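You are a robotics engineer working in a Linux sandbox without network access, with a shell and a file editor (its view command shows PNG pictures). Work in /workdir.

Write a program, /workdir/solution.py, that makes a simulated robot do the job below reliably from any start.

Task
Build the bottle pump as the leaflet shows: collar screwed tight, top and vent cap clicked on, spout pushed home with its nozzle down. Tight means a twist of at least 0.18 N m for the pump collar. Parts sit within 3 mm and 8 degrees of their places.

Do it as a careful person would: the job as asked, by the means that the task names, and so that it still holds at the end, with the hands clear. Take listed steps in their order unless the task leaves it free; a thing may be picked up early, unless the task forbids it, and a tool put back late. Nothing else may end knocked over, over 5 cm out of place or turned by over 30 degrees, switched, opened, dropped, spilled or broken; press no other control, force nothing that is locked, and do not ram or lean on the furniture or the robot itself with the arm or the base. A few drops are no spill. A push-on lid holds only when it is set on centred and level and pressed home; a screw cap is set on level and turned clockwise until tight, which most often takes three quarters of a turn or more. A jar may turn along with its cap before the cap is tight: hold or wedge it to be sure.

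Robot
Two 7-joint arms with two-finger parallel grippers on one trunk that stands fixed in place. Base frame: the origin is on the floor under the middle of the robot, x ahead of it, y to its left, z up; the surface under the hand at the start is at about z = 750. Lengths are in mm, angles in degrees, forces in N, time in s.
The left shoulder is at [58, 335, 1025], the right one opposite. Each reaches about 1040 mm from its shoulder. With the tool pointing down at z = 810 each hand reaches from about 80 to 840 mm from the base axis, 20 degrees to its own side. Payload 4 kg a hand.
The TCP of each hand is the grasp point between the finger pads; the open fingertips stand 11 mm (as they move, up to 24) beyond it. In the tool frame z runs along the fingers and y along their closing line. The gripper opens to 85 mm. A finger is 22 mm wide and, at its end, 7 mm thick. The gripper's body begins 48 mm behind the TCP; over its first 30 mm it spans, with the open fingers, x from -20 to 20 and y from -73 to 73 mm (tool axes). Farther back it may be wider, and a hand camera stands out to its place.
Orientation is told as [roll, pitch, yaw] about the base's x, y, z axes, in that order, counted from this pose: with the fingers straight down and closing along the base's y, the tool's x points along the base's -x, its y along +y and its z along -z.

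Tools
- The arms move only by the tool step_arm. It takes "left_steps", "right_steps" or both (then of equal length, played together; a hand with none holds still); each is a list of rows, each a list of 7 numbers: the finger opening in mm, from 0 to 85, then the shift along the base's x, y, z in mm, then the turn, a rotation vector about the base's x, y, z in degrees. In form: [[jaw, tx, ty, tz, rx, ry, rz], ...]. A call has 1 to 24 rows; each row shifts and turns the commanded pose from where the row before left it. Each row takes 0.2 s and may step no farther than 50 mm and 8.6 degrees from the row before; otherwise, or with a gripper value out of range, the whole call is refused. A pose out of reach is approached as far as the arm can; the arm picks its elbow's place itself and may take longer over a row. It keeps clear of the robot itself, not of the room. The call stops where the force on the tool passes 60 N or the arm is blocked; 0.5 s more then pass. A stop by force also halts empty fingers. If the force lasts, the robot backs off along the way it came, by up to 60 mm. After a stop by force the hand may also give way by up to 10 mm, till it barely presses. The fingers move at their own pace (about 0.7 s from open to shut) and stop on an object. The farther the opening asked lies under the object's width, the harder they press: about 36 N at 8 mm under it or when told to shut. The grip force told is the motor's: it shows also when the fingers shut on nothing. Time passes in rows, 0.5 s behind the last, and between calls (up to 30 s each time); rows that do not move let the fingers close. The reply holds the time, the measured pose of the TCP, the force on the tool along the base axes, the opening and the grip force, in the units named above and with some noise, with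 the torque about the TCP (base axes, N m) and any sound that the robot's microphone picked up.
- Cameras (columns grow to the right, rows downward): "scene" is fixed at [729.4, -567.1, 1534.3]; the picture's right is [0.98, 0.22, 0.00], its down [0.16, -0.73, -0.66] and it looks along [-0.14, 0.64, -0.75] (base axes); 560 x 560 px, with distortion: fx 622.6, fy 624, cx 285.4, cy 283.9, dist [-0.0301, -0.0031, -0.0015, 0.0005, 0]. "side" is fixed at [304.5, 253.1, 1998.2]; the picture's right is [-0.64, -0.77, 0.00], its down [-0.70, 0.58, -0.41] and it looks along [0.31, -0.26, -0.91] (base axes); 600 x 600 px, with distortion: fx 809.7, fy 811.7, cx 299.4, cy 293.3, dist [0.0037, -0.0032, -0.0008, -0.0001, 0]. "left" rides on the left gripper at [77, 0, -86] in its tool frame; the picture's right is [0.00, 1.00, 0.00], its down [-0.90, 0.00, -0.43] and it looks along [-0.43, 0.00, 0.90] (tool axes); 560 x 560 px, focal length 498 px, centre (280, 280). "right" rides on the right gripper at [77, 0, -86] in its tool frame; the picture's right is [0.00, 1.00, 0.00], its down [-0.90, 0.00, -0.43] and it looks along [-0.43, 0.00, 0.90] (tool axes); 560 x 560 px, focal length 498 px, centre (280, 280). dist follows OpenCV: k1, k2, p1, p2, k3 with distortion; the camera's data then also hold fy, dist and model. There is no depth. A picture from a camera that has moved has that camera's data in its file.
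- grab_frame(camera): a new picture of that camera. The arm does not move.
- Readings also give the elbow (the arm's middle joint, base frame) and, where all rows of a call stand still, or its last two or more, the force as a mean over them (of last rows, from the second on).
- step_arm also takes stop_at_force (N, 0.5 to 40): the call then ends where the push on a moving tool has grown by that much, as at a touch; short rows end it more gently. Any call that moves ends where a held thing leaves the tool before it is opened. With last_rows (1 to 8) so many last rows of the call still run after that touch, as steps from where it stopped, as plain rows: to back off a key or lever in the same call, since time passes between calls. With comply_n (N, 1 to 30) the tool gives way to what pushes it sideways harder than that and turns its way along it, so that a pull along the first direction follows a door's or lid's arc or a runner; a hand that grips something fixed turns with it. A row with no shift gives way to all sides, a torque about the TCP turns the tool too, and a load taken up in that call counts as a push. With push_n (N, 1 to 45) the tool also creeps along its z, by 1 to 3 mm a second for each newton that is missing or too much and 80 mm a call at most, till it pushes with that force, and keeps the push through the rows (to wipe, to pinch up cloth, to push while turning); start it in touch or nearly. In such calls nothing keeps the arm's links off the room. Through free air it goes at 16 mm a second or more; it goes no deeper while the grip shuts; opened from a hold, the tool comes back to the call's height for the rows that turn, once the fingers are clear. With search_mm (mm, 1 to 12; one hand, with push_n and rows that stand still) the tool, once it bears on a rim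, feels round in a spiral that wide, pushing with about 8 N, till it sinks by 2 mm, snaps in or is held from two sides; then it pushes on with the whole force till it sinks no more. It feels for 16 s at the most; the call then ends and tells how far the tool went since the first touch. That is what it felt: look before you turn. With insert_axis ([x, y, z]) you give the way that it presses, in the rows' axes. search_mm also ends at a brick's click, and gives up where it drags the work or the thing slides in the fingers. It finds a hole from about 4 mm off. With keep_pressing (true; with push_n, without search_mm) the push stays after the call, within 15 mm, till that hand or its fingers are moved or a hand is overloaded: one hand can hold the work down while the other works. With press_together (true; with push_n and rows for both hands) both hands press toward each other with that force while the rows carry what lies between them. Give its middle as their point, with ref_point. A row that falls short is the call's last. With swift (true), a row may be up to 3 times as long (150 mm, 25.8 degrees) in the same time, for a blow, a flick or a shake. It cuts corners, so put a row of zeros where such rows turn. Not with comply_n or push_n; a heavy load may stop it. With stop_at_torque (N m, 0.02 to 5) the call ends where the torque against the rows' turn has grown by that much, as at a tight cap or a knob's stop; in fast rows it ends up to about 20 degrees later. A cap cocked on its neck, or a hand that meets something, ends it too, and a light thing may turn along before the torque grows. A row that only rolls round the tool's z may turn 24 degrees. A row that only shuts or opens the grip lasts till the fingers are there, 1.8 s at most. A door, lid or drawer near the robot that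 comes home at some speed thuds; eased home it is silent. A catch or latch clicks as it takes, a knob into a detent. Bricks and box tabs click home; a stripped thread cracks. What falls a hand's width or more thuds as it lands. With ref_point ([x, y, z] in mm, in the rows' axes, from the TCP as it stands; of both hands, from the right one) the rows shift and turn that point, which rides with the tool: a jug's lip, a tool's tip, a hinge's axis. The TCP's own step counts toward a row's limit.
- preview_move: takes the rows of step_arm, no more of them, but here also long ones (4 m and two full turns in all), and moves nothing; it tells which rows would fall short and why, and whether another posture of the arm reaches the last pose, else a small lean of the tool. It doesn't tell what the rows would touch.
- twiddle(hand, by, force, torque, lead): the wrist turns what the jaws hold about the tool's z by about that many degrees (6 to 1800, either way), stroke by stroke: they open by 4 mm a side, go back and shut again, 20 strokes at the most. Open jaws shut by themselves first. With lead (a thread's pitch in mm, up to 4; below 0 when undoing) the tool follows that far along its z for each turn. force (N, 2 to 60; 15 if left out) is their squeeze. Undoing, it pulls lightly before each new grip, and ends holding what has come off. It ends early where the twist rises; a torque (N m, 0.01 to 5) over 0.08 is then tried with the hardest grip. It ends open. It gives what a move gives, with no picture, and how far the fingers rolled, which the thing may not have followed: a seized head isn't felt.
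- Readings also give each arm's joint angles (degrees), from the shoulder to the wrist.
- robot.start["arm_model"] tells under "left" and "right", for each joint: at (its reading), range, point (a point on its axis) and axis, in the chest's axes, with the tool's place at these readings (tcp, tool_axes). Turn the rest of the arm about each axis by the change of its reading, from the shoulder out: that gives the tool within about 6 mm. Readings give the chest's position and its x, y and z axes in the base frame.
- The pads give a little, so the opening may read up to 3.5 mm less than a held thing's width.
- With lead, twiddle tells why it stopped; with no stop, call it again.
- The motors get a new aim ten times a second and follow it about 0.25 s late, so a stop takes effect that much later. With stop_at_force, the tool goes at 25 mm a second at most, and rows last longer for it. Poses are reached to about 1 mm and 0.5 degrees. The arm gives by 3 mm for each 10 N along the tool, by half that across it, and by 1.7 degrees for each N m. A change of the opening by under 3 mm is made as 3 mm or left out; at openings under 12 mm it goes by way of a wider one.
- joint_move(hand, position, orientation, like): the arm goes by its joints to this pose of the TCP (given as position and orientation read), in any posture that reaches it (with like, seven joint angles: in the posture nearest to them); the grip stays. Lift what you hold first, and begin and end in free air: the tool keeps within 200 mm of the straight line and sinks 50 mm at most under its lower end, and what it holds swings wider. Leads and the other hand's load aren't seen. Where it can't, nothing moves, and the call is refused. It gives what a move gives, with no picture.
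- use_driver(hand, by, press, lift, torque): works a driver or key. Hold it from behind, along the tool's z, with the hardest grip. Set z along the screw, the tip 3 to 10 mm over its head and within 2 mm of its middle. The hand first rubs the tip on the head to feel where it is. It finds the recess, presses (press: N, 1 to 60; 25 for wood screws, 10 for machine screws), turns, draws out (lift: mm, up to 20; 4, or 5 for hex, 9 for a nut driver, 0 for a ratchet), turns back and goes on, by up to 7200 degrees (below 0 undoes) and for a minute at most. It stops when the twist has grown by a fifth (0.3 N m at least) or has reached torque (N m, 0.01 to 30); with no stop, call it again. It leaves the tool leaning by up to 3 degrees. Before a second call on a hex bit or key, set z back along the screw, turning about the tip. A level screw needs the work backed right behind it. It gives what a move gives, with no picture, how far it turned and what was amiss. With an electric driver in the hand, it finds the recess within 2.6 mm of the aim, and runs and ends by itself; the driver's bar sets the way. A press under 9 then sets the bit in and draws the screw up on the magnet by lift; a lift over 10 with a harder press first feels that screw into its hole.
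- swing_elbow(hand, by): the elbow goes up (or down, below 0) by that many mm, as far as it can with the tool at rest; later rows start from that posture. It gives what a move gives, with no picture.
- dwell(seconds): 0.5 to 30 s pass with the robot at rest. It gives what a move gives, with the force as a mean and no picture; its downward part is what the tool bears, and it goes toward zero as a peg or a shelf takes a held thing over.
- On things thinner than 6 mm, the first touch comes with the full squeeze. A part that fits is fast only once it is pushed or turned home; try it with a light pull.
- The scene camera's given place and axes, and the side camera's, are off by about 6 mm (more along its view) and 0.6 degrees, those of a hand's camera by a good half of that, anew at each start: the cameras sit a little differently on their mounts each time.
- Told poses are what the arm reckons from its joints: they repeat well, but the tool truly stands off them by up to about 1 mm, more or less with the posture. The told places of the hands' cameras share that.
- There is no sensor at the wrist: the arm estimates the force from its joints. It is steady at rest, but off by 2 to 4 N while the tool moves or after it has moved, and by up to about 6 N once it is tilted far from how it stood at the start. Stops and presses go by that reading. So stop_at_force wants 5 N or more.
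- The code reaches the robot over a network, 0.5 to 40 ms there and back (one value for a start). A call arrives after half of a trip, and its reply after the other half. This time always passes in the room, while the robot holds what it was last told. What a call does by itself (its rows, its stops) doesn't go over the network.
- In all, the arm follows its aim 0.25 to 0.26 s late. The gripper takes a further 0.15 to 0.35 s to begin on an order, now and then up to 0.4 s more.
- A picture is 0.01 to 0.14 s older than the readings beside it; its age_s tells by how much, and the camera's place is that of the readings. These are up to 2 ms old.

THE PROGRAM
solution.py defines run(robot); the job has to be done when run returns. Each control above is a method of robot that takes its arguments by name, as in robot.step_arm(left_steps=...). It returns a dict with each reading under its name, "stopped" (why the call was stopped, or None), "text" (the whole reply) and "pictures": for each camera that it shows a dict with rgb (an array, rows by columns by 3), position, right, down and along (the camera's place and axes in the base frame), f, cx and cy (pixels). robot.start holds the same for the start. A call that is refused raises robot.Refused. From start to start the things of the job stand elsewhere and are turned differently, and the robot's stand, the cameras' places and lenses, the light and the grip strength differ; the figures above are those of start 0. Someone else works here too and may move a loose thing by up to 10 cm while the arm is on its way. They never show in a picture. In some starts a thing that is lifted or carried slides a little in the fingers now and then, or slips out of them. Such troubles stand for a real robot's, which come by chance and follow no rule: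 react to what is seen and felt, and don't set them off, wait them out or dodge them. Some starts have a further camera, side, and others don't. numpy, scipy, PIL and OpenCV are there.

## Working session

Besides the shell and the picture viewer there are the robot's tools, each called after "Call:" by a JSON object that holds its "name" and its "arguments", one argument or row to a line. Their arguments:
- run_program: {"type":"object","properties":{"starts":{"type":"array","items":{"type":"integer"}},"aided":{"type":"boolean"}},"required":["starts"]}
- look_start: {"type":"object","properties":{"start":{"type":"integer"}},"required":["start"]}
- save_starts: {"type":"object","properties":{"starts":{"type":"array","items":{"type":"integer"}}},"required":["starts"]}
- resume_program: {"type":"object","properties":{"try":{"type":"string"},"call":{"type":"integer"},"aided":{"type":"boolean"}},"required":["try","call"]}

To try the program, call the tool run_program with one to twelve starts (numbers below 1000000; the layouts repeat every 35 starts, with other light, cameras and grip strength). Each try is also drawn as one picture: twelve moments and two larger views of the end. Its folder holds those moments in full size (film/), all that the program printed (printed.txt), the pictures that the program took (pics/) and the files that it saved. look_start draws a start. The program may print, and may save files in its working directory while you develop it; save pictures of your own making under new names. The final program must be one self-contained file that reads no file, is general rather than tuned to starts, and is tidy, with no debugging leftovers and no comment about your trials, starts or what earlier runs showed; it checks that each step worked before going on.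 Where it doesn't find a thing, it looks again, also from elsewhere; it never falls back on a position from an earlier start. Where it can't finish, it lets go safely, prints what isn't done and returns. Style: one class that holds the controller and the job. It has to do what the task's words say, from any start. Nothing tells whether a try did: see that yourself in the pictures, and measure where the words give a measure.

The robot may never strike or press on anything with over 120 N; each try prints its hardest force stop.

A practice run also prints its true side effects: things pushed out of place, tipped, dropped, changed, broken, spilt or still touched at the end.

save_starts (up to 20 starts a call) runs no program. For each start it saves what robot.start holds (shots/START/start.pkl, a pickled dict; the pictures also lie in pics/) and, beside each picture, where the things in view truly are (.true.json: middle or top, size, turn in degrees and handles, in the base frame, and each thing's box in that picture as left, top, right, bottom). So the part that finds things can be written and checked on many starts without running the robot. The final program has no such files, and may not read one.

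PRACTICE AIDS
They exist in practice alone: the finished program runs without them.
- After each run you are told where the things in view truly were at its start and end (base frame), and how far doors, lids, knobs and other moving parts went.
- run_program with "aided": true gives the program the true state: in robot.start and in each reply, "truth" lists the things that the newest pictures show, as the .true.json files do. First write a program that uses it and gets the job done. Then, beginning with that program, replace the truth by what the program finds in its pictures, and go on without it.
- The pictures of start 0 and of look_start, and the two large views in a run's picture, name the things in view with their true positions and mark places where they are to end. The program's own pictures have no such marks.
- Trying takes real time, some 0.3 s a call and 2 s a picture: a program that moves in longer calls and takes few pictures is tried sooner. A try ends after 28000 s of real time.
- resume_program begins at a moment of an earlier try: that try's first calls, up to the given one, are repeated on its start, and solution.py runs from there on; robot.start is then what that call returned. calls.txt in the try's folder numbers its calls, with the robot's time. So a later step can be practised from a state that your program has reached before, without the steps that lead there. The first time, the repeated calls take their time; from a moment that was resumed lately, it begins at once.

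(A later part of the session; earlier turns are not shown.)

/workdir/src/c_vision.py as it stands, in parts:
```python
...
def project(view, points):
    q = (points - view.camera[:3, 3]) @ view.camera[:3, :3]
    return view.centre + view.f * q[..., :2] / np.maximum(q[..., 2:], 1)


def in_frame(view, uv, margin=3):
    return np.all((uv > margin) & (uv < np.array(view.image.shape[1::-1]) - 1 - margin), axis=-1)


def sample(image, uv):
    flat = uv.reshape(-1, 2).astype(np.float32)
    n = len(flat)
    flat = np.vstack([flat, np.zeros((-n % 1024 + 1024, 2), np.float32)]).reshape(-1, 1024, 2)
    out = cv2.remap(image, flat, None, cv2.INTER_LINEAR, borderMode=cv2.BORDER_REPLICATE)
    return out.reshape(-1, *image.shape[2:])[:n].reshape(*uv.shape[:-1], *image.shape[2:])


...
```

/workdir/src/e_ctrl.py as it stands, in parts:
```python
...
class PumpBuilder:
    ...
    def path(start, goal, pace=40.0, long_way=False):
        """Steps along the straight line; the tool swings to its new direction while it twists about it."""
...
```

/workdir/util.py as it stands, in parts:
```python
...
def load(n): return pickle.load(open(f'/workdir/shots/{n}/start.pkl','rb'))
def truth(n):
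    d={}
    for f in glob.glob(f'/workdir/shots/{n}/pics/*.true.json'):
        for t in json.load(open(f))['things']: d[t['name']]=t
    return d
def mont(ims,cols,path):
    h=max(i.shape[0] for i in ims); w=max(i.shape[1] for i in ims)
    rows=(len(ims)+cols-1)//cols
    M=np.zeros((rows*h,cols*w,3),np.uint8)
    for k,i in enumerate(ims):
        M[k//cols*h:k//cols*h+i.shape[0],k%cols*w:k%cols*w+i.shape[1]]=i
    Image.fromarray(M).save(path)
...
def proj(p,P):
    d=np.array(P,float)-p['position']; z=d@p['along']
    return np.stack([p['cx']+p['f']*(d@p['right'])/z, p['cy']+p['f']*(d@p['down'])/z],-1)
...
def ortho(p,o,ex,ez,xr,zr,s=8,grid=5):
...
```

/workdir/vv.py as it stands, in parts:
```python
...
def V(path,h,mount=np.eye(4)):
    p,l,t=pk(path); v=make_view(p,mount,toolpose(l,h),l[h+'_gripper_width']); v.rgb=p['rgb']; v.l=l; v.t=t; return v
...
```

Call:
{"name": "run_program", "arguments": {
  "starts": [12,13,14,15,16,17,18,19,20,21,22,23],
  "aided": true
}}

```text
start 12: the program ran to its end; ended at 18 s after 19 calls; force stops 0; side effects: none; picture: runs/026_start12/film.png
truly, at the start (base frame, mm): pump body middle [579.0, 130.0, 801.0], turned 82.0 degrees; pump valve middle [554.0, 229.0, 771.0], turned -13.0 degrees; pump spring middle [695.0, 145.0, 775.0], turned 74.0 degrees; spring cap middle [692.0, 227.0, 763.0], turned -154.0 degrees; pump bellows middle [662.0, 36.0, 784.0], turned -161.0 degrees; pump spout middle [788.0, 132.0, 759.0], turned -110.0 degrees; vent cap middle [535.0, 29.0, 764.0], turned 165.0 degrees; pump collar middle [677.0, -49.0, 764.0], turned -95.0 degrees; pump top middle [582.0, 20.0, 767.0], turned -97.0 degrees; pump kit tray middle [637.0, 160.0, 773.0], turned -95.0 degrees
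truly, at the end (base frame, mm): pump body middle [579.0, 130.0, 801.0], turned 82.0 degrees; pump valve middle [554.0, 229.0, 771.0], turned -13.0 degrees; pump spring middle [695.0, 145.0, 775.0], turned 74.0 degrees; spring cap middle [692.0, 227.0, 763.0], turned -154.0 degrees; pump bellows middle [662.0, 36.0, 784.0], turned -161.0 degrees; pump spout middle [788.0, 132.0, 759.0], turned -110.0 degrees; vent cap middle [535.0, 29.0, 764.0], turned 165.0 degrees; pump collar middle [677.0, -49.0, 764.0], turned -95.0 degrees; pump top middle [582.0, 20.0, 767.0], turned -97.0 degrees; pump kit tray middle [637.0, 160.0, 773.0], turned -95.0 degrees; pump leaflet middle [923.0, 118.0, 883.0], turned -89.0 degrees

start 13: the program ran to its end; ended at 16 s after 20 calls; force stops 0; side effects: none; picture: runs/026_start13/film.png
truly, at the start (base frame, mm): pump body middle [584.0, -33.0, 801.0], turned -173.0 degrees; pump valve middle [543.0, 142.0, 771.0], turned -2.0 degrees; pump spring middle [782.0, -13.0, 770.0], turned 79.0 degrees; spring cap middle [633.0, 165.0, 763.0], turned -90.0 degrees; pump bellows middle [694.0, -39.0, 784.0], turned 101.0 degrees; pump spout middle [694.0, 103.0, 764.0], turned 175.0 degrees; vent cap middle [504.0, 186.0, 759.0], turned -118.0 degrees; pump collar middle [653.0, -245.0, 764.0], turned 134.0 degrees; pump top middle [573.0, -141.0, 767.0], turned -44.0 degrees; pump kit tray middle [638.0, -40.0, 773.0], turned -90.0 degrees
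truly, at the end (base frame, mm): pump body middle [584.0, -33.0, 801.0], turned -173.0 degrees; pump valve middle [543.0, 142.0, 771.0], turned -2.0 degrees; pump spring middle [782.0, -13.0, 770.0], turned 79.0 degrees; spring cap middle [633.0, 165.0, 763.0], turned -90.0 degrees; pump bellows middle [694.0, -39.0, 784.0], turned 101.0 degrees; pump spout middle [694.0, 103.0, 764.0], turned 175.0 degrees; vent cap middle [504.0, 186.0, 759.0], turned -118.0 degrees; pump collar middle [653.0, -245.0, 764.0], turned 134.0 degrees; pump top middle [573.0, -141.0, 767.0], turned -44.0 degrees; pump kit tray middle [638.0, -40.0, 773.0], turned -90.0 degrees; pump leaflet middle [917.0, 33.0, 883.0], turned -91.0 degrees

start 14: the program crashed; ended at 14 s after 17 calls; force stops 0; side effects: none; picture: runs/026_start14/film.png
truly, at the start (base frame, mm): pump body middle [562.0, 203.0, 801.0], turned 29.0 degrees; pump valve middle [601.0, 315.0, 771.0], turned 1.0 degrees; pump spring middle [651.0, 299.0, 775.0], turned 149.0 degrees; spring cap middle [760.0, 244.0, 761.0], turned -44.0 degrees; pump bellows middle [672.0, 52.0, 784.0], turned 77.0 degrees; pump spout middle [774.0, 123.0, 759.0], turned -106.0 degrees; vent cap middle [578.0, 369.0, 764.0], turned 134.0 degrees; pump collar middle [682.0, -32.0, 764.0], turned -91.0 degrees; pump top middle [553.0, 89.0, 767.0], turned -88.0 degrees; pump kit tray middle [626.0, 174.0, 773.0], turned -91.0 degrees
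truly, at the end (base frame, mm): pump body middle [562.0, 203.0, 801.0], turned 29.0 degrees; pump valve middle [601.0, 315.0, 771.0], turned 1.0 degrees; pump spring middle [651.0, 299.0, 775.0], turned 149.0 degrees; spring cap middle [760.0, 244.0, 761.0], turned -44.0 degrees; pump bellows middle [672.0, 52.0, 784.0], turned 77.0 degrees; pump spout middle [774.0, 123.0, 759.0], turned -106.0 degrees; vent cap middle [578.0, 369.0, 764.0], turned 134.0 degrees; pump collar middle [682.0, -32.0, 764.0], turned -91.0 degrees; pump top middle [553.0, 89.0, 767.0], turned -88.0 degrees; pump kit tray middle [626.0, 174.0, 773.0], turned -91.0 degrees; pump leaflet middle [918.0, 110.0, 883.0], turned -90.0 degrees
Traceback (most recent call last):
  File "solution.py", line 582, in run
    s.move('left',s.camto([655,y,750],tool_axes(90,25.5),450)); s.pic('left','survey%d'%k)
    ~~~~~~^^^^^^^^^^^^^^^^^^^^^^^^^^^^^^^^^^^^^^^^^^^^^^^^^^^^
  File "solution.py", line 459, in move
    raise Trouble(f"the {hand} arm cannot reach {goal[:3, 3].round()}")
<run_path>.Trouble: the left arm cannot reach [ 655.  -47. 1089.]

start 15: the program ran to its end; ended at 22 s after 22 calls; force stops 0; side effects: none; picture: runs/026_start15/film.png
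truly, at the start (base frame, mm): pump body middle [567.0, 152.0, 801.0], turned -93.0 degrees; pump valve middle [624.0, 419.0, 771.0], turned 156.0 degrees; pump spring middle [655.0, 303.0, 775.0], turned -157.0 degrees; spring cap middle [640.0, 365.0, 763.0], turned 175.0 degrees; pump bellows middle [657.0, 77.0, 784.0], turned 124.0 degrees; pump spout middle [809.0, 302.0, 759.0], turned -113.0 degrees; vent cap middle [566.0, 341.0, 764.0], turned 83.0 degrees; pump collar middle [706.0, 188.0, 764.0], turned -26.0 degrees; pump top middle [595.0, -34.0, 767.0], turned -60.0 degrees; pump kit tray middle [640.0, 190.0, 773.0], turned -90.0 degrees
truly, at the end (base frame, mm): pump body middle [567.0, 152.0, 801.0], turned -93.0 degrees; pump valve middle [624.0, 419.0, 771.0], turned 156.0 degrees; pump spring middle [655.0, 303.0, 775.0], turned -157.0 degrees; spring cap middle [640.0, 365.0, 763.0], turned 175.0 degrees; pump bellows middle [657.0, 77.0, 784.0], turned 124.0 degrees; pump spout middle [809.0, 302.0, 759.0], turned -113.0 degrees; vent cap middle [566.0, 341.0, 764.0], turned 83.0 degrees; pump collar middle [706.0, 188.0, 764.0], turned -26.0 degrees; pump top middle [595.0, -34.0, 767.0], turned -60.0 degrees; pump kit tray middle [640.0, 190.0, 773.0], turned -90.0 degrees; pump leaflet middle [920.0, 190.0, 883.0], turned -90.0 degrees

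start 16: the program ran to its end; ended at 17 s after 19 calls; force stops 0; side effects: none; picture: runs/026_start16/film.png
truly, at the start (base frame, mm): pump body middle [607.0, -98.0, 801.0], turned -101.0 degrees; pump valve middle [599.0, 53.0, 771.0], turned 46.0 degrees; pump spring middle [788.0, -68.0, 770.0], turned 123.0 degrees; spring cap middle [667.0, 5.0, 763.0], turned -176.0 degrees; pump bellows middle [708.0, -123.0, 784.0], turned -173.0 degrees; pump spout middle [690.0, 91.0, 781.0], turned -87.0 degrees; vent cap middle [528.0, -90.0, 764.0], turned 104.0 degrees; pump collar middle [689.0, -207.0, 764.0], turned -148.0 degrees; pump top middle [584.0, -208.0, 767.0], turned -178.0 degrees; pump kit tray middle [627.0, -72.0, 773.0], turned -87.0 degrees
truly, at the end (base frame, mm): pump body middle [607.0, -98.0, 801.0], turned -101.0 degrees; pump valve middle [599.0, 53.0, 771.0], turned 46.0 degrees; pump spring middle [788.0, -68.0, 770.0], turned 123.0 degrees; spring cap middle [667.0, 5.0, 763.0], turned -176.0 degrees; pump bellows middle [708.0, -123.0, 784.0], turned -173.0 degrees; pump spout middle [690.0, 91.0, 781.0], turned -87.0 degrees; vent cap middle [528.0, -90.0, 764.0], turned 104.0 degrees; pump collar middle [689.0, -207.0, 764.0], turned -148.0 degrees; pump top middle [584.0, -208.0, 767.0], turned -178.0 degrees; pump kit tray middle [627.0, -72.0, 773.0], turned -87.0 degrees; pump leaflet middle [929.0, -173.0, 883.0], turned -92.0 degrees

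start 17: the program ran to its end; ended at 17 s after 20 calls; force stops 0; side effects: none; picture: runs/026_start17/film.png
truly, at the start (base frame, mm): pump body middle [571.0, 75.0, 801.0], turned 105.0 degrees; pump valve middle [574.0, 276.0, 771.0], turned -134.0 degrees; pump spring middle [619.0, 313.0, 775.0], turned 6.0 degrees; spring cap middle [709.0, 29.0, 763.0], turned -116.0 degrees; pump bellows middle [783.0, 346.0, 781.0], turned -12.0 degrees; pump spout middle [708.0, 320.0, 781.0], turned -90.0 degrees; vent cap middle [534.0, 197.0, 764.0], turned 96.0 degrees; pump collar middle [722.0, 126.0, 764.0], turned -13.0 degrees; pump top middle [605.0, -53.0, 767.0], turned 50.0 degrees; pump kit tray middle [638.0, 160.0, 773.0], turned -90.0 degrees
truly, at the end (base frame, mm): pump body middle [571.0, 75.0, 801.0], turned 105.0 degrees; pump valve middle [574.0, 276.0, 771.0], turned -134.0 degrees; pump spring middle [619.0, 313.0, 775.0], turned 6.0 degrees; spring cap middle [709.0, 29.0, 763.0], turned -116.0 degrees; pump bellows middle [783.0, 346.0, 781.0], turned -12.0 degrees; pump spout middle [708.0, 320.0, 781.0], turned -90.0 degrees; vent cap middle [534.0, 197.0, 764.0], turned 96.0 degrees; pump collar middle [722.0, 126.0, 764.0], turned -13.0 degrees; pump top middle [605.0, -53.0, 767.0], turned 50.0 degrees; pump kit tray middle [638.0, 160.0, 773.0], turned -90.0 degrees; pump leaflet middle [926.0, 119.0, 883.0], turned -91.0 degrees

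start 18: the program ran to its end; ended at 18 s after 20 calls; force stops 0; side effects: none; picture: runs/026_start18/film.png
truly, at the start (base frame, mm): pump body middle [560.0, 26.0, 801.0], turned 80.0 degrees; pump valve middle [646.0, 300.0, 771.0], turned 180.0 degrees; pump spring middle [623.0, 177.0, 775.0], turned -126.0 degrees; spring cap middle [605.0, 274.0, 763.0], turned -88.0 degrees; pump bellows middle [708.0, -44.0, 784.0], turned 117.0 degrees; pump spout middle [694.0, 239.0, 761.0], turned -8.0 degrees; vent cap middle [459.0, 282.0, 759.0], turned 176.0 degrees; pump collar middle [635.0, -147.0, 764.0], turned 48.0 degrees; pump top middle [533.0, -132.0, 767.0], turned -166.0 degrees; pump kit tray middle [617.0, 69.0, 773.0], turned -88.0 degrees
truly, at the end (base frame, mm): pump body middle [560.0, 26.0, 801.0], turned 80.0 degrees; pump valve middle [646.0, 300.0, 771.0], turned 180.0 degrees; pump spring middle [623.0, 177.0, 775.0], turned -126.0 degrees; spring cap middle [605.0, 274.0, 763.0], turned -88.0 degrees; pump bellows middle [708.0, -44.0, 784.0], turned 117.0 degrees; pump spout middle [694.0, 239.0, 761.0], turned -8.0 degrees; vent cap middle [459.0, 282.0, 759.0], turned 176.0 degrees; pump collar middle [635.0, -147.0, 764.0], turned 48.0 degrees; pump top middle [533.0, -132.0, 767.0], turned -166.0 degrees; pump leaflet middle [878.0, 69.0, 883.0], turned -90.0 degrees; pump kit tray middle [617.0, 69.0, 773.0], turned -88.0 degrees

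start 19: the program ran to its end; ended at 18 s after 20 calls; force stops 0; side effects: none; picture: runs/026_start19/film.png
truly, at the start (base frame, mm): pump body middle [555.0, 127.0, 801.0], turned 13.0 degrees; pump valve middle [521.0, 432.0, 766.0], turned -143.0 degrees; pump spring middle [682.0, -33.0, 775.0], turned -90.0 degrees; spring cap middle [639.0, 205.0, 763.0], turned 131.0 degrees; pump bellows middle [577.0, 37.0, 784.0], turned -8.0 degrees; pump spout middle [715.0, 359.0, 761.0], turned -65.0 degrees; vent cap middle [623.0, 391.0, 764.0], turned -118.0 degrees; pump collar middle [681.0, 138.0, 764.0], turned 178.0 degrees; pump top middle [531.0, -44.0, 767.0], turned -92.0 degrees; pump kit tray middle [597.0, 154.0, 773.0], turned -92.0 degrees
truly, at the end (base frame, mm): pump body middle [555.0, 127.0, 801.0], turned 13.0 degrees; pump valve middle [521.0, 432.0, 766.0], turned -143.0 degrees; pump spring middle [682.0, -33.0, 775.0], turned -90.0 degrees; spring cap middle [639.0, 205.0, 763.0], turned 131.0 degrees; pump bellows middle [577.0, 37.0, 784.0], turned -8.0 degrees; pump spout middle [715.0, 359.0, 761.0], turned -65.0 degrees; vent cap middle [623.0, 391.0, 764.0], turned -118.0 degrees; pump collar middle [681.0, 138.0, 764.0], turned 178.0 degrees; pump top middle [531.0, -44.0, 767.0], turned -92.0 degrees; pump leaflet middle [868.0, 160.0, 883.0], turned -90.0 degrees; pump kit tray middle [597.0, 154.0, 773.0], turned -92.0 degrees

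start 20: the program ran to its end; ended at 16 s after 20 calls; force stops 0; side effects: none; picture: runs/026_start20/film.png
truly, at the start (base frame, mm): pump body middle [560.0, 68.0, 801.0], turned -52.0 degrees; pump valve middle [583.0, 238.0, 771.0], turned -16.0 degrees; pump spring middle [694.0, 215.0, 775.0], turned -1.0 degrees; spring cap middle [694.0, 277.0, 763.0], turned 138.0 degrees; pump bellows middle [719.0, 91.0, 784.0], turned -138.0 degrees; pump spout middle [739.0, 209.0, 781.0], turned -100.0 degrees; vent cap middle [559.0, 165.0, 764.0], turned -82.0 degrees; pump collar middle [664.0, -148.0, 764.0], turned -100.0 degrees; pump top middle [587.0, -62.0, 767.0], turned -123.0 degrees; pump kit tray middle [641.0, 64.0, 773.0], turned -100.0 degrees
truly, at the end (base frame, mm): pump body middle [560.0, 68.0, 801.0], turned -52.0 degrees; pump valve middle [583.0, 238.0, 771.0], turned -16.0 degrees; pump spring middle [694.0, 215.0, 775.0], turned -1.0 degrees; spring cap middle [694.0, 277.0, 763.0], turned 138.0 degrees; pump bellows middle [719.0, 91.0, 784.0], turned -138.0 degrees; pump spout middle [739.0, 209.0, 781.0], turned -100.0 degrees; vent cap middle [559.0, 165.0, 764.0], turned -82.0 degrees; pump collar middle [664.0, -148.0, 764.0], turned -100.0 degrees; pump top middle [587.0, -62.0, 767.0], turned -123.0 degrees; pump kit tray middle [641.0, 64.0, 773.0], turned -100.0 degrees; pump leaflet middle [930.0, 60.0, 883.0], turned -90.0 degrees

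start 21: the program ran to its end; ended at 21 s after 22 calls; force stops 0; side effects: none; picture: runs/026_start21/film.png
truly, at the start (base frame, mm): pump body middle [526.0, 164.0, 801.0], turned 4.0 degrees; pump valve middle [623.0, 385.0, 766.0], turned 30.0 degrees; pump spring middle [647.0, 228.0, 775.0], turned -134.0 degrees; spring cap middle [645.0, 170.0, 763.0], turned -104.0 degrees; pump bellows middle [666.0, 109.0, 784.0], turned -75.0 degrees; pump spout middle [739.0, 118.0, 759.0], turned 98.0 degrees; vent cap middle [482.0, 257.0, 764.0], turned -18.0 degrees; pump collar middle [614.0, -30.0, 764.0], turned 92.0 degrees; pump top middle [502.0, 49.0, 767.0], turned -96.0 degrees; pump kit tray middle [588.0, 110.0, 773.0], turned -90.0 degrees
truly, at the end (base frame, mm): pump body middle [526.0, 164.0, 801.0], turned 4.0 degrees; pump valve middle [623.0, 385.0, 766.0], turned 30.0 degrees; pump spring middle [647.0, 228.0, 775.0], turned -134.0 degrees; spring cap middle [645.0, 170.0, 763.0], turned -104.0 degrees; pump bellows middle [666.0, 109.0, 784.0], turned -75.0 degrees; pump spout middle [739.0, 118.0, 759.0], turned 98.0 degrees; vent cap middle [482.0, 257.0, 764.0], turned -18.0 degrees; pump collar middle [614.0, -30.0, 764.0], turned 92.0 degrees; pump top middle [502.0, 49.0, 767.0], turned -96.0 degrees; pump leaflet middle [868.0, 82.0, 883.0], turned -90.0 degrees; pump kit tray middle [588.0, 110.0, 773.0], turned -90.0 degrees

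start 22: the program ran to its end; ended at 16 s after 20 calls; force stops 0; side effects: none; picture: runs/026_start22/film.png
truly, at the start (base frame, mm): pump body middle [562.0, 58.0, 801.0], turned -16.0 degrees; pump valve middle [453.0, 129.0, 766.0], turned 143.0 degrees; pump spring middle [729.0, 121.0, 770.0], turned 174.0 degrees; spring cap middle [736.0, 273.0, 758.0], turned -19.0 degrees; pump bellows middle [574.0, 214.0, 784.0], turned -56.0 degrees; pump spout middle [538.0, 352.0, 764.0], turned 27.0 degrees; vent cap middle [483.0, 327.0, 764.0], turned 47.0 degrees; pump collar middle [648.0, -45.0, 764.0], turned -90.0 degrees; pump top middle [559.0, -40.0, 767.0], turned -81.0 degrees; pump kit tray middle [588.0, 160.0, 773.0], turned -90.0 degrees
truly, at the end (base frame, mm): pump body middle [562.0, 58.0, 801.0], turned -16.0 degrees; pump valve middle [453.0, 129.0, 766.0], turned 143.0 degrees; pump spring middle [729.0, 121.0, 770.0], turned 174.0 degrees; spring cap middle [736.0, 273.0, 758.0], turned -19.0 degrees; pump bellows middle [574.0, 214.0, 784.0], turned -56.0 degrees; pump spout middle [538.0, 352.0, 764.0], turned 27.0 degrees; vent cap middle [483.0, 327.0, 764.0], turned 47.0 degrees; pump collar middle [648.0, -45.0, 764.0], turned -90.0 degrees; pump top middle [559.0, -40.0, 767.0], turned -81.0 degrees; pump kit tray middle [588.0, 160.0, 773.0], turned -90.0 degrees; pump leaflet middle [876.0, 209.0, 883.0], turned -91.0 degrees

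start 23: the program ran to its end; ended at 17 s after 20 calls; force stops 0; side effects: none; picture: runs/026_start23/film.png
truly, at the start (base frame, mm): pump body middle [608.0, -86.0, 801.0], turned 75.0 degrees; pump valve middle [651.0, 234.0, 771.0], turned -22.0 degrees; pump spring middle [715.0, 54.0, 775.0], turned 144.0 degrees; spring cap middle [833.0, 164.0, 758.0], turned -105.0 degrees; pump bellows middle [712.0, -35.0, 784.0], turned 51.0 degrees; pump spout middle [637.0, 198.0, 764.0], turned 3.0 degrees; vent cap middle [580.0, 155.0, 764.0], turned -56.0 degrees; pump collar middle [736.0, -188.0, 764.0], turned 101.0 degrees; pump top middle [628.0, -215.0, 767.0], turned -91.0 degrees; pump kit tray middle [688.0, 10.0, 773.0], turned -90.0 degrees
truly, at the end (base frame, mm): pump body middle [608.0, -86.0, 801.0], turned 75.0 degrees; pump valve middle [651.0, 234.0, 771.0], turned -22.0 degrees; pump spring middle [715.0, 54.0, 775.0], turned 144.0 degrees; spring cap middle [833.0, 164.0, 758.0], turned -105.0 degrees; pump bellows middle [712.0, -35.0, 784.0], turned 51.0 degrees; pump spout middle [637.0, 198.0, 764.0], turned 3.0 degrees; vent cap middle [580.0, 155.0, 764.0], turned -56.0 degrees; pump collar middle [736.0, -188.0, 764.0], turned 101.0 degrees; pump top middle [628.0, -215.0, 767.0], turned -91.0 degrees; pump kit tray middle [688.0, 10.0, 773.0], turned -90.0 degrees; pump leaflet middle [974.0, -26.0, 883.0], turned -89.0 degrees
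```

```bash
cd /workdir; cat > ds.py <<'E'
from vv import *
import os
np.set_printoptions(precision=2,suppress=True,linewidth=200)
def rundir(n): return f'/workdir/runs/025_start{n}' if n<12 else f'/workdir/runs/026_start{n}'
def TN(name): return name if name in('vent cap','spring cap') else 'pump '+name
def survey(n):
    vs=[V(f'{rundir(n)}/survey{k}.pkl','left') for k in range(4) if os.path.exists(f'{rundir(n)}/survey{k}.pkl')]
    t=dict(truth(n)); t.update(vs[-1].t)
    return vs,t
E
python3 - <<'E'
from ds import *
res={}
for n in range(24):
    vs,t=survey(n); s=load(n); print(n,np.round(s['chest position']),np.round(s['left_position']),'pump kit tray' in t,end=' ; ')
    if 'pump kit tray' not in t: continue
    for v in vs:
        L=np.log(cv2.GaussianBlur(v.image,(0,0),1)+8)
        tr=t['pump kit tray']['centre']
        pts={a:np.array([*t[a]['centre'][:2],t[a]['foot_top_z'][1]]) for a in ('vent cap','pump valve','spring cap','pump top','pump bellows')}
        pts['tray']=np.array([tr[0]-20,tr[1]-100,755]); pts['wood']=np.array([tr[0]-160,tr[1]+20,750])
        for a,p in pts.items():
            uv=project(v,p[None])
            if in_frame(v,uv,10)[0] and uv[0,1]<340:
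                c=sample(L,uv)[0]; res.setdefault(a,[]).append([c[0]-c[1],c[2]-c[1],np.exp(c[1])-8,np.exp(c[2])-8])
print()
for a,r in res.items():
    r=np.array(r); print(a,len(r),*[np.percentile(r[:,i],[0,15,50,85,100]).round(2 if i<2 else 0) for i in range(4)])
E
```

```text
0 [  -0.    0. 1025.] [ 424.  178. 1062.] True ; 1 [   0.    0. 1025.] [ 509.  384. 1053.] True ; 2 [   0.   -0. 1025.] [ 416.  197. 1083.] True ; 3 [  -0.    0. 1025.] [ 503.  205. 1038.] True ; 4 [  -0.   -0. 1025.] [ 418.  192. 1128.] True ; 5 [   0.   -0. 1025.] [ 446.  310. 1119.] True ; 6 [  -0.   -0. 1025.] [ 484.  246. 1068.] True ; 7 [  -0.   -0. 1025.] [ 496.  383. 1042.] True ; 8 [  -0.   -0. 1025.] [ 451.  302. 1062.] True ; 9 [  -0.    0. 1025.] [ 435.  150. 1077.] True ; 10 [   0.   -0. 1025.] [ 431.  160. 1104.] True ; 11 [   0.   -0. 1025.] [ 449.   98. 1104.] True ; 12 [   0.    0. 1025.] [ 448.  308. 1053.] True ; 13 [   0.    0. 1025.] [ 435.  148. 1126.] True ; 14 [  -0.   -0. 1025.] [ 416.  350. 1106.] True ; 15 [   0.   -0. 1025.] [ 490.  391. 1060.] True ; 16 [   0.    0. 1025.] [ 453.   76. 1060.] True ; 17 [  -0.   -0. 1025.] [ 429.  332. 1077.] True ; 18 [   0.    0. 1025.] [ 471.  272. 1027.] True ; 19 [  -0.   -0. 1025.] [ 430.  333. 1129.] True ; 20 [  -0.   -0. 1025.] [ 412.  205. 1094.] True ; 21 [  -0.   -0. 1025.] [ 461.  425. 1061.] True ; 22 [  -0.    0. 1025.] [ 396.  234. 1117.] True ; 23 [  -0.   -0. 1025.] [ 507.  196. 1036.] True ; 
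pump valve 37 [-0.84 -0.77 -0.68 -0.54 -0.11] [-0.56 -0.51 -0.44 -0.37  0.02] [ 66.  96. 112. 121. 130.] [54. 61. 68. 77. 85.]
spring cap 42 [-0.15 -0.07 -0.04 -0.    0.06] [-0.04 -0.01  0.03  0.07  0.12] [33. 38. 43. 52. 68.] [35. 39. 45. 54. 66.]
pump bellows 42 [-0.13 -0.08 -0.04 -0.01  0.04] [-0.09 -0.07 -0.04 -0.01  0.03] [124. 148. 164. 173. 182.] [123. 140. 159. 167. 187.]
wood 46 [-0.01  0.03  0.05  0.09  0.16] [-0.36 -0.31 -0.28 -0.24 -0.19] [100. 109. 118. 126. 133.] [ 71.  82.  88.  94. 102.]
vent cap 38 [0.23 0.48 0.53 0.59 0.66] [-0.85 -0.76 -0.67 -0.51 -0.23] [ 44.  80.  90. 100. 107.] [17. 37. 41. 54. 68.]
tray 47 [-0.71 -0.09 -0.06 -0.02  0.03] [-0.07 -0.01  0.03  0.06  0.62] [ 45.  77.  94. 110. 160.] [ 46.  86. 100. 115. 165.]
pump top 41 [-0.73 -0.56 -0.41 -0.26 -0.18] [0.3  0.37 0.49 0.53 0.64] [ 75.  81.  86. 107. 117.] [132. 140. 145. 161. 183.]
```

```bash
cd /workdir; grep -n grab runs/011_start1/calls.txt | sed -n '28,36p' | tr '\n' ';'; ls runs/011_start1/pics | grep left.png | tr '\n' ' '; python3 - <<'E'
from ds import *
ims=[]
v=V('runs/011_start1/hover_spring.pkl','left'); ims.append(cv2.resize(br(v.rgb)[290:490,180:380],(560,560),interpolation=cv2.INTER_CUBIC))
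import json
from PIL import Image
for f in sorted(glob.glob('runs/011_start1/pics/*left.png')):
    j=json.load(open(f[:-4]+'.json')); 
    p=dict(j); p.update({k:np.array(j[k]) for k in('position','right','down','along')})
    if np.linalg.norm(p['position'][:2]-[675,125])<100:
        uv=proj(p,[675.2,124.8,775]).astype(int); im=np.array(Image.open(f))[:,:,:3]; print(f,uv)
        ims.append(cv2.resize(br(im)[uv[1]-80:uv[1]+80,uv[0]-80:uv[0]+80],(560,560),interpolation=cv2.INTER_CUBIC))
mont(ims[:3],3,'v/a.png')
E
ls runs/006_start1/*.pkl runs/007_start1/*.pkl | xargs -n1 basename | tr '\n' ' '
```

```text
128:128 135.2 s grab_frame;145:145 158.4 s grab_frame;148:148 159.6 s grab_frame;152:152 163.0 s grab_frame;154:154 164.5 s grab_frame;162:162 172.0 s grab_frame;165:165 173.7 s grab_frame;173:173 179.0 s grab_frame;178:178 185.1 s grab_frame;177_left.png 179_left.png 188_left.png 191_left.png 200_left.png 205_left.png 212_left.png 221_left.png 224_left.png 232_left.png 238_left.png 245_left.png 247_left.png 256_left.png 259_left.png 266_left.png 271_left.png 278_left.png 280_left.png 288_left.png 292_left.png 298_left.png 303_left.png runs/011_start1/pics/212_left.png [278 295]
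runs/011_start1/pics/245_left.png [ 653 -205]
hand_bellows.pkl hand_body.pkl hand_cap.pkl hand_spout.pkl hand_spring.pkl hand_top.pkl hand_valve.pkl hand_vent.pkl side2_body.pkl side2_spout.pkl side_bellows.pkl side_body.pkl side_cap.pkl side_spout.pkl side_spring.pkl side_top.pkl side_valve.pkl side_vent.pkl under_bellows.pkl under_body.pkl under_cap.pkl under_spout.pkl under_spring.pkl under_top.pkl under_valve.pkl under_vent.pkl body_0_0.pkl body_135_0.pkl body_180_0.pkl body_225_0.pkl body_270_0.pkl body_45_0.pkl body_90_0.pkl bodyl_-45_-40.pkl bodyl_-90_-45.pkl bodyl_0_-35.pkl bodyl_135_25.pkl bodyl_180_0.pkl bodyl_45_-20.pkl bodyl_90_-30.pkl cap_110.pkl cap_20.pkl cap_200.pkl collar_110.pkl collar_20.pkl collar_200.pkl fin_left_20.pkl fin_left_40.pkl fin_left_60.pkl fin_left_85.pkl fin_right_20.pkl fin_right_40.pkl fin_right_60.pkl fin_right_85.pkl hand_cap.pkl hand_collar.pkl hand_top.pkl side_cap.pkl side_collar.pkl side_top.pkl top_110.pkl top_20.pkl top_200.pkl under_cap.pkl under_collar.pkl under_top.pkl Traceback (most recent call last):
  File "<stdin>", line 11, in <module>
cv2.error: OpenCV(4.12.0) /io/opencv/modules/imgproc/src/resize.cpp:4208: error: (-215:Assertion failed) !ssize.empty() in function 'resize'
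```

View /workdir/v/a.png

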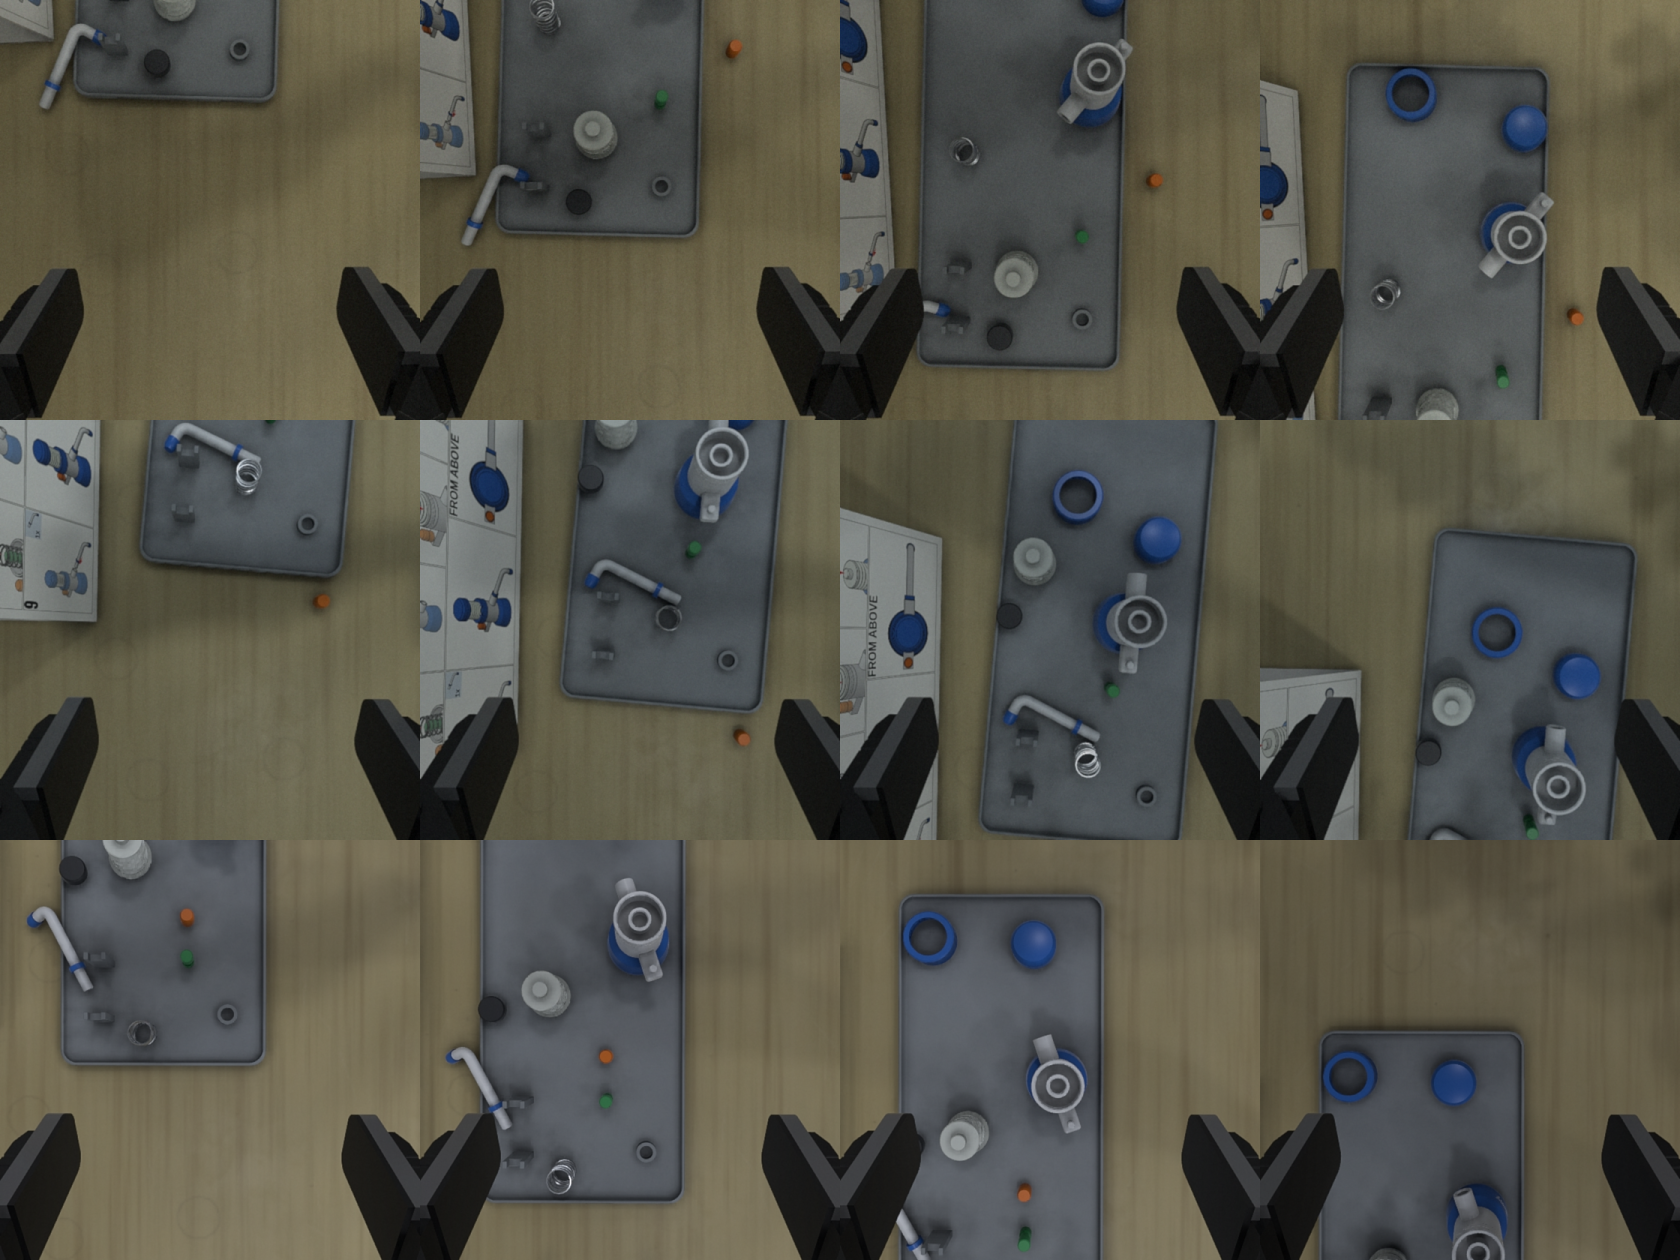

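```bash
cd /workdir; python3 - <<'E'
from ds import *
from PIL import Image
z=lambda im:cv2.resize(im,(400,400),interpolation=cv2.INTER_CUBIC)
ims=[z(br(np.array(Image.open('runs/011_start1/pics/212_left.png'))[:,:,:3])[225:365,208:348]),
 z(br(V('runs/011_start1/hover_spring.pkl','left').rgb)[290:490,180:380])]
p,l,t=pk('runs/006_start1/side_spring.pkl'); 
for h in ('left','right'): print(l[h+'_position'],l[h+'_orientation'],l[h+'_gripper_width'])
print(t['pump spring'],p['position'],p['along'])
c=np.array(t['pump spring']['centre'])
ims.append(ortho(p,c,p['right'],[0,0,1],(-25,25),(-25,25),8))
p,l,t=pk('runs/006_start1/under_spring.pkl'); uv=proj(p,t['pump spring']['centre']).astype(int); ims.append(z(br(p['rgb'])[uv[1]-100:uv[1]+100,uv[0]-100:uv[0]+100]))
mont(ims,4,'v/b.png')
E
```

```text
[420.1, 60.1, 950.5] [0.0, 0.1, 89.9] 28.4
[419.9, 1.0, 972.3] [-0.2, -64.6, 90.3] 85.2
{'name': 'pump spring', 'centre': [420.0, 60.0, 933.0], 'size': [29.0, 29.0, 40.0], 'yaw': 81.0, 'tilt': 0, 'foot_top_z': [913.0, 953.0]} [ 419.8 -110.   939.8] [-0.  1.  0.]
```

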